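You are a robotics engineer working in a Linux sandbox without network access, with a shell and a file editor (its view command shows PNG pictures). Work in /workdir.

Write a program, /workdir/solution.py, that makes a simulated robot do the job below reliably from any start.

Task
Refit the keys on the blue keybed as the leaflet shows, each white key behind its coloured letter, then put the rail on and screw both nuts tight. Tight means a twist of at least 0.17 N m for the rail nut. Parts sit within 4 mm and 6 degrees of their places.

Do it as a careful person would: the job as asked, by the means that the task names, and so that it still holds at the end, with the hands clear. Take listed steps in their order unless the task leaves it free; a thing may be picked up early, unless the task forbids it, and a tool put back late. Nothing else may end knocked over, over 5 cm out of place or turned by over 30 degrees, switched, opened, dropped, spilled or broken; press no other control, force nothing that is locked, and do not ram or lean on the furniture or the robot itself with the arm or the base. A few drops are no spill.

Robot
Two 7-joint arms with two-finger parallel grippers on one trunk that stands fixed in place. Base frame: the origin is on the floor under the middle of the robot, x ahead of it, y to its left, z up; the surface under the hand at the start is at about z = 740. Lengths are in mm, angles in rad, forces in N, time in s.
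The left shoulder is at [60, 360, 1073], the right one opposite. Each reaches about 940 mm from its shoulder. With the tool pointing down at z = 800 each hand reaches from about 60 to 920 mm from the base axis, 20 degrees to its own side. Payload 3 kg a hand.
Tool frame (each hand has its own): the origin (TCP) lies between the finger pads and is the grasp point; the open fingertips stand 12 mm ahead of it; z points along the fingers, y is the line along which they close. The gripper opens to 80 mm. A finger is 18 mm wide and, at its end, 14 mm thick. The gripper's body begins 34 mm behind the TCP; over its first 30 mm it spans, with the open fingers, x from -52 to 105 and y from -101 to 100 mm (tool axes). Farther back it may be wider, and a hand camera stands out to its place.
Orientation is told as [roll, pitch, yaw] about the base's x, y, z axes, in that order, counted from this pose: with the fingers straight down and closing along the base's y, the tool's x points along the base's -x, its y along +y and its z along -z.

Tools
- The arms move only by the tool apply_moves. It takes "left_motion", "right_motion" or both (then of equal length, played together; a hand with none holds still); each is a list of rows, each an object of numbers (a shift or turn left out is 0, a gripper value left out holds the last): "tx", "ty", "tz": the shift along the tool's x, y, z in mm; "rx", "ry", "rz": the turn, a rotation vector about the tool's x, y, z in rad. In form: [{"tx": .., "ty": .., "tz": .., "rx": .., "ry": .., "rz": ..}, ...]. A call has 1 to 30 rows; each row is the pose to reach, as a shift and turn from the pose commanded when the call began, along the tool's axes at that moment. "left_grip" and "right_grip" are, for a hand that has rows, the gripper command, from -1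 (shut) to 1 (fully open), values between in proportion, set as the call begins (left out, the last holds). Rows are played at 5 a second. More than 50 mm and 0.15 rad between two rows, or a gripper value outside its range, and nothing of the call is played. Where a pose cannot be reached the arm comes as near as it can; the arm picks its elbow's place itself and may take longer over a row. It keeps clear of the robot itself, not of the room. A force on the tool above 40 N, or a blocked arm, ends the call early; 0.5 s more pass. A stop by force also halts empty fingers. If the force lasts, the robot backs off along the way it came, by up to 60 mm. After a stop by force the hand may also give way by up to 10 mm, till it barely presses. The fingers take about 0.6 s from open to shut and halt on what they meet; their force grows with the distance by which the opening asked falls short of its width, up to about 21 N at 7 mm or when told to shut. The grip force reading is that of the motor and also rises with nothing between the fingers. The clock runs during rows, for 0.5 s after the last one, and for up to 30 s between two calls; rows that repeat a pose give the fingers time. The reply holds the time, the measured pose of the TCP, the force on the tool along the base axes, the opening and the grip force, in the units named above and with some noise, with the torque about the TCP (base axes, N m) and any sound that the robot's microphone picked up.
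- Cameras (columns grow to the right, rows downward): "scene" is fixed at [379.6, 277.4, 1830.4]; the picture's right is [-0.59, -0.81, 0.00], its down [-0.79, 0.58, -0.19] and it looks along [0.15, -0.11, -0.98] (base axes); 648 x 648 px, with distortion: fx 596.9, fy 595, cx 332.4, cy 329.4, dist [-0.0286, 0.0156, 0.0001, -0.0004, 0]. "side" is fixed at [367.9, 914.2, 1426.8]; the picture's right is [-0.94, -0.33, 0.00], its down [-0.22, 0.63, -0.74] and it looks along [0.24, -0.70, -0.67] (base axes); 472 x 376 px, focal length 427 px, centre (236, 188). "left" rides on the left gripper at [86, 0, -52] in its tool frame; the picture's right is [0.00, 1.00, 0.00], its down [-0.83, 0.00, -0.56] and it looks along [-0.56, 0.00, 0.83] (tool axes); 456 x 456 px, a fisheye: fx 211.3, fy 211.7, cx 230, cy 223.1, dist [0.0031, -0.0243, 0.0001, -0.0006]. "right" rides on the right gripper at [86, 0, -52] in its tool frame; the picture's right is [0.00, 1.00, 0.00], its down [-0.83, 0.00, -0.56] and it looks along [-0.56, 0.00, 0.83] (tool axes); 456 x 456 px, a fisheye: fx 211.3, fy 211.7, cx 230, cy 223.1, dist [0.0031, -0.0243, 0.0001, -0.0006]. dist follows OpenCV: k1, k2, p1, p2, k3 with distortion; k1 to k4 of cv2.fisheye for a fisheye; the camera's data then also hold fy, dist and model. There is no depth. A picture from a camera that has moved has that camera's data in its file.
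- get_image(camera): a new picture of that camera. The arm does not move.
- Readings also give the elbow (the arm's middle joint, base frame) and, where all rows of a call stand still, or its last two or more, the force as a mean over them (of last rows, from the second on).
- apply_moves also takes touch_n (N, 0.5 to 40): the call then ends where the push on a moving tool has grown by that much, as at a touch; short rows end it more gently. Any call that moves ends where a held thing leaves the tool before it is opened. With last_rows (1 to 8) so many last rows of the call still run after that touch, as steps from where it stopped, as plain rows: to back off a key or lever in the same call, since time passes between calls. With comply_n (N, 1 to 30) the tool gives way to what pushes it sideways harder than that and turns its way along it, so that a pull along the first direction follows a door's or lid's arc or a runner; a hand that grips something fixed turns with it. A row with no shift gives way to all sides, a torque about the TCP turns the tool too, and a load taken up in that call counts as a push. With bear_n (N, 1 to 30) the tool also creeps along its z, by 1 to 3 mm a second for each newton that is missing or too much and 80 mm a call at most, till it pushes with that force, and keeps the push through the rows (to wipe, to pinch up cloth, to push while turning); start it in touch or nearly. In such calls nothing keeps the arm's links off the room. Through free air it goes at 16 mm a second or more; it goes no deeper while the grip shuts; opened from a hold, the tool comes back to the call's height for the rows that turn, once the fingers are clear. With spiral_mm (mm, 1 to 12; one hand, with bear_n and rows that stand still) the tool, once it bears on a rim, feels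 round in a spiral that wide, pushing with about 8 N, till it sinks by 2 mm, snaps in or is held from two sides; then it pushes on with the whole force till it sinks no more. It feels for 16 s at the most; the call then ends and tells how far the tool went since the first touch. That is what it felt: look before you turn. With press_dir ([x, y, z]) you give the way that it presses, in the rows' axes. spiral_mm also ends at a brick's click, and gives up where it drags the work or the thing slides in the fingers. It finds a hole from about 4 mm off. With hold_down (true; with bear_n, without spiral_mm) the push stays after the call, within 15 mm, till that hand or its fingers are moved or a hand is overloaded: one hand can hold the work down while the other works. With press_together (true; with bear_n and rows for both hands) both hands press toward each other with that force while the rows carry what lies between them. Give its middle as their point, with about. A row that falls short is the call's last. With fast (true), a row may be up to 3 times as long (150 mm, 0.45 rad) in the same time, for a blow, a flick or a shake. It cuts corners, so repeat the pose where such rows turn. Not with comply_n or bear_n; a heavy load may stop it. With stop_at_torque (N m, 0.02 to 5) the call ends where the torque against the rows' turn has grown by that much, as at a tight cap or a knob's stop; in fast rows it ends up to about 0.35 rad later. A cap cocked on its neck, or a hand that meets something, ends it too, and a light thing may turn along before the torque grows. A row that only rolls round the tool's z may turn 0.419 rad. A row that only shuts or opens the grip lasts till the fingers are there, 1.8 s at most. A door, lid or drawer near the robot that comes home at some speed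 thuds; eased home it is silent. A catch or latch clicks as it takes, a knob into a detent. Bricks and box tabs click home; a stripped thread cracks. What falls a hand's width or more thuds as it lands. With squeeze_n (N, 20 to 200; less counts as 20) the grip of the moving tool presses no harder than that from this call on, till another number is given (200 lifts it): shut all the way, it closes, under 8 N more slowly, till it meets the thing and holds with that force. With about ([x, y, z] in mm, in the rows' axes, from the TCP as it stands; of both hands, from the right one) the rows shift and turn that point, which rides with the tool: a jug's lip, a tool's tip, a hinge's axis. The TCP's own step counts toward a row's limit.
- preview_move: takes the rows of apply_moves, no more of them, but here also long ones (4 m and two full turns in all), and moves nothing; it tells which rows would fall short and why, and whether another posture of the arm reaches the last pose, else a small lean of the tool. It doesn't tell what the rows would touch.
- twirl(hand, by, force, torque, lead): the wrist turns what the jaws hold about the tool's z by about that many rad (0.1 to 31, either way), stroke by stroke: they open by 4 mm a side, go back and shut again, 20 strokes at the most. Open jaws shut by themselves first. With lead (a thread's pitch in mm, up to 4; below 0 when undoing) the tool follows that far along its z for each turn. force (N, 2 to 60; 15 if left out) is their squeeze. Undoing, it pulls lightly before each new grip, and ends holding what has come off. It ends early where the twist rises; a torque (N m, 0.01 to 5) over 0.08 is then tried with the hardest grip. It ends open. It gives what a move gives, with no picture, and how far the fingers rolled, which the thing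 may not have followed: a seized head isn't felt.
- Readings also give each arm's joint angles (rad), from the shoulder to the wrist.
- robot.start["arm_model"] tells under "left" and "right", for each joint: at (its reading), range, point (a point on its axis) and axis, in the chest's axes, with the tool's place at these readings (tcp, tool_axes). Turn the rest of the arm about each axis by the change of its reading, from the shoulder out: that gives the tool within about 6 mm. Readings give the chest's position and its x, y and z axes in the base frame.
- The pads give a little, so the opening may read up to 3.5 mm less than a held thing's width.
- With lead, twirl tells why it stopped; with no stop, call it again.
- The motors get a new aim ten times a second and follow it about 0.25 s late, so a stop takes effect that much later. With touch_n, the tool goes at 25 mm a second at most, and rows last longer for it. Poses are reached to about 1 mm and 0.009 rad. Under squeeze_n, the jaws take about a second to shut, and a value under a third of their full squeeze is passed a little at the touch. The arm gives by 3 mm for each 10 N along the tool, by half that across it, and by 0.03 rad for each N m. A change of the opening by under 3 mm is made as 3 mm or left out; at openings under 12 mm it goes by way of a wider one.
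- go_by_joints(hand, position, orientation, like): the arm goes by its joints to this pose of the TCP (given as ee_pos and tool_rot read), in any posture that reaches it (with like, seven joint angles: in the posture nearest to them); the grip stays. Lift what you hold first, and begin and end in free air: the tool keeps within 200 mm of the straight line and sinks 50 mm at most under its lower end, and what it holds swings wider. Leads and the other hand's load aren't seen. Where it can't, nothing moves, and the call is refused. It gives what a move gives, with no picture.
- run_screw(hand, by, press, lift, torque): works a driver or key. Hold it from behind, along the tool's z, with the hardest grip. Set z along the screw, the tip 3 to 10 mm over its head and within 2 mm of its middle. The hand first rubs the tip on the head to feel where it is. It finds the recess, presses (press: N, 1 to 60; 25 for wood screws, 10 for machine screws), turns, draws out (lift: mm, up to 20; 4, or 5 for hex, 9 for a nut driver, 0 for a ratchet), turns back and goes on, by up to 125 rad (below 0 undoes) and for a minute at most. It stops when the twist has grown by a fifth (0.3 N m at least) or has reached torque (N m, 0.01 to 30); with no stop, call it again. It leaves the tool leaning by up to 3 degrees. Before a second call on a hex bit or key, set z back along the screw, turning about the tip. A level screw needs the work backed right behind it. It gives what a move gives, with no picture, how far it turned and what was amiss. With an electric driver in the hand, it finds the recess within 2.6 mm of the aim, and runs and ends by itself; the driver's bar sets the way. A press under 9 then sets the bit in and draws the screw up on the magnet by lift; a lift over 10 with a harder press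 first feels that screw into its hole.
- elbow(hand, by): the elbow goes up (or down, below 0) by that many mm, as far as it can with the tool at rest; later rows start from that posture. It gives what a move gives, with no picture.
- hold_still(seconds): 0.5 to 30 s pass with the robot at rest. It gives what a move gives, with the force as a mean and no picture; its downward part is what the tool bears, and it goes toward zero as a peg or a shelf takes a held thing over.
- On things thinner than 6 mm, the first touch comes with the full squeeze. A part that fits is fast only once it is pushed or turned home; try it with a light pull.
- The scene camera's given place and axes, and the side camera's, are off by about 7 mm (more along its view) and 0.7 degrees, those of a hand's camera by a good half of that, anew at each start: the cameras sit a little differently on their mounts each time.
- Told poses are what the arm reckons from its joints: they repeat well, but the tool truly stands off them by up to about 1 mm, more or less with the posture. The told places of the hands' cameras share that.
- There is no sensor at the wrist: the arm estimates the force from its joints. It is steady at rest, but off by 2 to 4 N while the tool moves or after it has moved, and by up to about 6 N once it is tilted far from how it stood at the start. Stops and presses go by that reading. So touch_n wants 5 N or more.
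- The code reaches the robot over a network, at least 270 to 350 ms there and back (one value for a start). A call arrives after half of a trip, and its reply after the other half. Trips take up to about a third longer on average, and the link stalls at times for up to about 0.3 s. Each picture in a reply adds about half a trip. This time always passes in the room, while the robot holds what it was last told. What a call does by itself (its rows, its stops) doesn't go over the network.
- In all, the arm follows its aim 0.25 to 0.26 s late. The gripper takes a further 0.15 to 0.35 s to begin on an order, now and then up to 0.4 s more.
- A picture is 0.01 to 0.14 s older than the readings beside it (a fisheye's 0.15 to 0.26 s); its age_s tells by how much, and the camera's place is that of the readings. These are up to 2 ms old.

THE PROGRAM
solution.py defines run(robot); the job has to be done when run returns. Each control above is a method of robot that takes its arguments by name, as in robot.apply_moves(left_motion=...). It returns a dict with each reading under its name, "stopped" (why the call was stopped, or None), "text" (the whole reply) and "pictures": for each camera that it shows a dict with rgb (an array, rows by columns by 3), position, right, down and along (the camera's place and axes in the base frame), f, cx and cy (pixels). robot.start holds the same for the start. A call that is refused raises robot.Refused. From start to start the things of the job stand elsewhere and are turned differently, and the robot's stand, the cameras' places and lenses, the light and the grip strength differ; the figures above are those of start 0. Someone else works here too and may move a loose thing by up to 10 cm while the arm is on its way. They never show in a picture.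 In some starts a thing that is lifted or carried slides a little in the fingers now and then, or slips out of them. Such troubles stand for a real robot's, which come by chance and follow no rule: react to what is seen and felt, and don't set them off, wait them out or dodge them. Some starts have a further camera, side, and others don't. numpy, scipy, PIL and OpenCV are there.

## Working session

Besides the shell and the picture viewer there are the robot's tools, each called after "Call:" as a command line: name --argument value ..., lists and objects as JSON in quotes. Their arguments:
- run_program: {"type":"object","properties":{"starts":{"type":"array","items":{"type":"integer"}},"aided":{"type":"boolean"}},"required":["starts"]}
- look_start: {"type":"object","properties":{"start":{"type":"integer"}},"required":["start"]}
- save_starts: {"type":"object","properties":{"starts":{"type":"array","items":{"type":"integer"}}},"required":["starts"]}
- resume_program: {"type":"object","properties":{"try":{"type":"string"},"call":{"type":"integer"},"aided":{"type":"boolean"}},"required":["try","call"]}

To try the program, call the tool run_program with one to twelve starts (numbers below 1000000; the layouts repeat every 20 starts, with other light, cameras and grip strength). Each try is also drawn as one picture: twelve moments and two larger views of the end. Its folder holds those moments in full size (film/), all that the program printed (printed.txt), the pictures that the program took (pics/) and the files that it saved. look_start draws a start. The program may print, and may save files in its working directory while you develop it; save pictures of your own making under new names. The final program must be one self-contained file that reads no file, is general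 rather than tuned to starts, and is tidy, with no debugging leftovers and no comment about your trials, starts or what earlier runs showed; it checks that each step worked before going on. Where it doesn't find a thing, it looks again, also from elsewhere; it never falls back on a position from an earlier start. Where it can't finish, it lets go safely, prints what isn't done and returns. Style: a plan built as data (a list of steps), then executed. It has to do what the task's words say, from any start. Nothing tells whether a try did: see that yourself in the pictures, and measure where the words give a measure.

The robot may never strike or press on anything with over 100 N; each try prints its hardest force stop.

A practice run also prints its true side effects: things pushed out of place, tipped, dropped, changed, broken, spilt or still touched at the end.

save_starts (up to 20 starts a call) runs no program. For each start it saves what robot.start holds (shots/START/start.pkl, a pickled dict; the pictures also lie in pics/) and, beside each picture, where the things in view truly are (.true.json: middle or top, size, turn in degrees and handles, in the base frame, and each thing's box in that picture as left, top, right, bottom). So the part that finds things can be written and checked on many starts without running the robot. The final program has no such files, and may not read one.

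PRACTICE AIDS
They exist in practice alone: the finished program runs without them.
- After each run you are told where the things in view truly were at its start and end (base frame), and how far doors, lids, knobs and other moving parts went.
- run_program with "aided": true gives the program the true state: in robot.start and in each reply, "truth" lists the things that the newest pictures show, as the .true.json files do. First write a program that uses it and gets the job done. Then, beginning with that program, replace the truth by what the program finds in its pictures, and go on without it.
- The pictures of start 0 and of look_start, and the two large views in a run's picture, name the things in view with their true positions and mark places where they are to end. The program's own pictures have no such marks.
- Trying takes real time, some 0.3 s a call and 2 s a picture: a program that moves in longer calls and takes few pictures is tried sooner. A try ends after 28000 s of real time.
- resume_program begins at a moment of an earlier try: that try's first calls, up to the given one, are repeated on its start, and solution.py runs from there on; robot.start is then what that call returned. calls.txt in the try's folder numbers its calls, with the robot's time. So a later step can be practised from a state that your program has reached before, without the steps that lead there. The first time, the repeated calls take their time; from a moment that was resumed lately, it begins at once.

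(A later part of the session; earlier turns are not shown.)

View /workdir/dev/v/a.png

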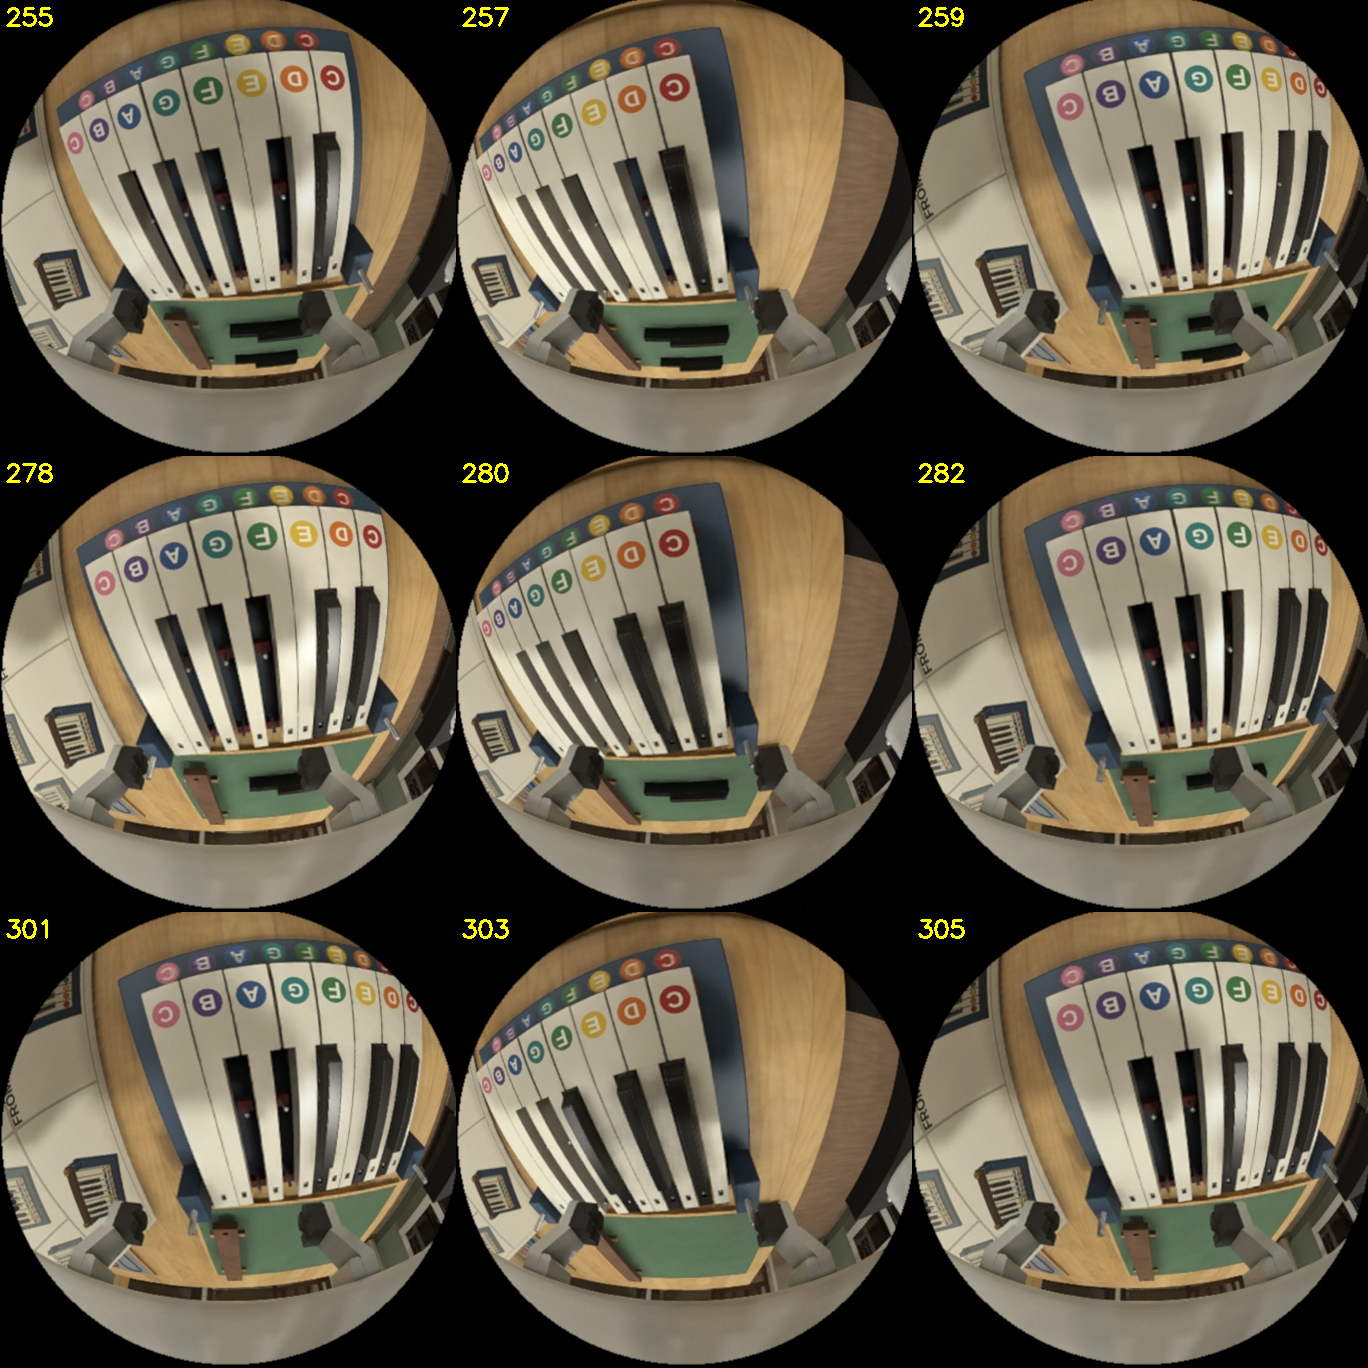

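```bash
cd /workdir; md5sum solution.py runs/034_start329/solution.py runs/033_start314/solution.py; grep -n -i -E "trial|earlier run|start [0-9]|debug|todo|truth|aided|pickle|imwrite|imread|np\.save|np\.load|\.json" solution.py; sed -n 1,16p solution.py; sed -n 1899,1920p solution.py; cat runs/033_start3*/printed.txt runs/034_start3*/printed.txt | sed 's/.*: //' | sort | uniq -c; grep -l slipped runs/03[34]_start3*/printed.txt | wc -l; grep -l "not between" runs/03[34]_start3*/printed.txt | wc -l
```

```text
693b5ae8bcb2ee3e9c5434e5313df9ec  solution.py
693b5ae8bcb2ee3e9c5434e5313df9ec  runs/034_start329/solution.py
693b5ae8bcb2ee3e9c5434e5313df9ec  runs/033_start314/solution.py
"""Refit an octave of keys on the keybed, put the rail on and screw both nuts tight.

Every part is a small model of convex bodies. It is found in the pictures by its colours, and its
pose is then fitted to the edges that the hand cameras see. Lengths are in mm, angles in rad.
"""
import functools
import itertools
from collections import namedtuple

import cv2
import numpy as np
from scipy import ndimage
from scipy.spatial import ConvexHull
from scipy.spatial.transform import Rotation


Step = namedtuple('Step', 'title action part')
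PLAN = [
    Step('find the keybed and the parts', Job.survey, None),
    Step('have the keybed within reach', Job.draw_bed_near, None),
    *[Step(f'fit the white key {note}', Job.fit_part, note) for note in WHITE_NOTES],
    *[Step(f'fit the black key {note}', Job.fit_part, note) for note in BLACK_NOTES],
    Step('check the keys', Job.check_fitted, None),
    Step('put the rail on', Job.fit_part, 'rail'),
    Step('put the left nut on', Job.fit_part, 'left nut'),
    Step('put the right nut on', Job.fit_part, 'right nut'),
    Step('screw the left nut tight', Job.tighten, 'left nut'),
    Step('screw the right nut tight', Job.tighten, 'right nut'),
    Step('check all parts', Job.check_fitted, None),
]


def run(robot):
    job = Job(robot)
    job.execute(PLAN)
    job.clear_hands()
    left = [step.title for step in PLAN if not job.is_done(step)]
    print('Not done: ' + '; '.join(left) if left else 'Done.')
     16 Done.
      6 the part is not between the fingers
      3 the part is not seen to sit on its seat
     11 the part slipped out of the fingers
6
5
```

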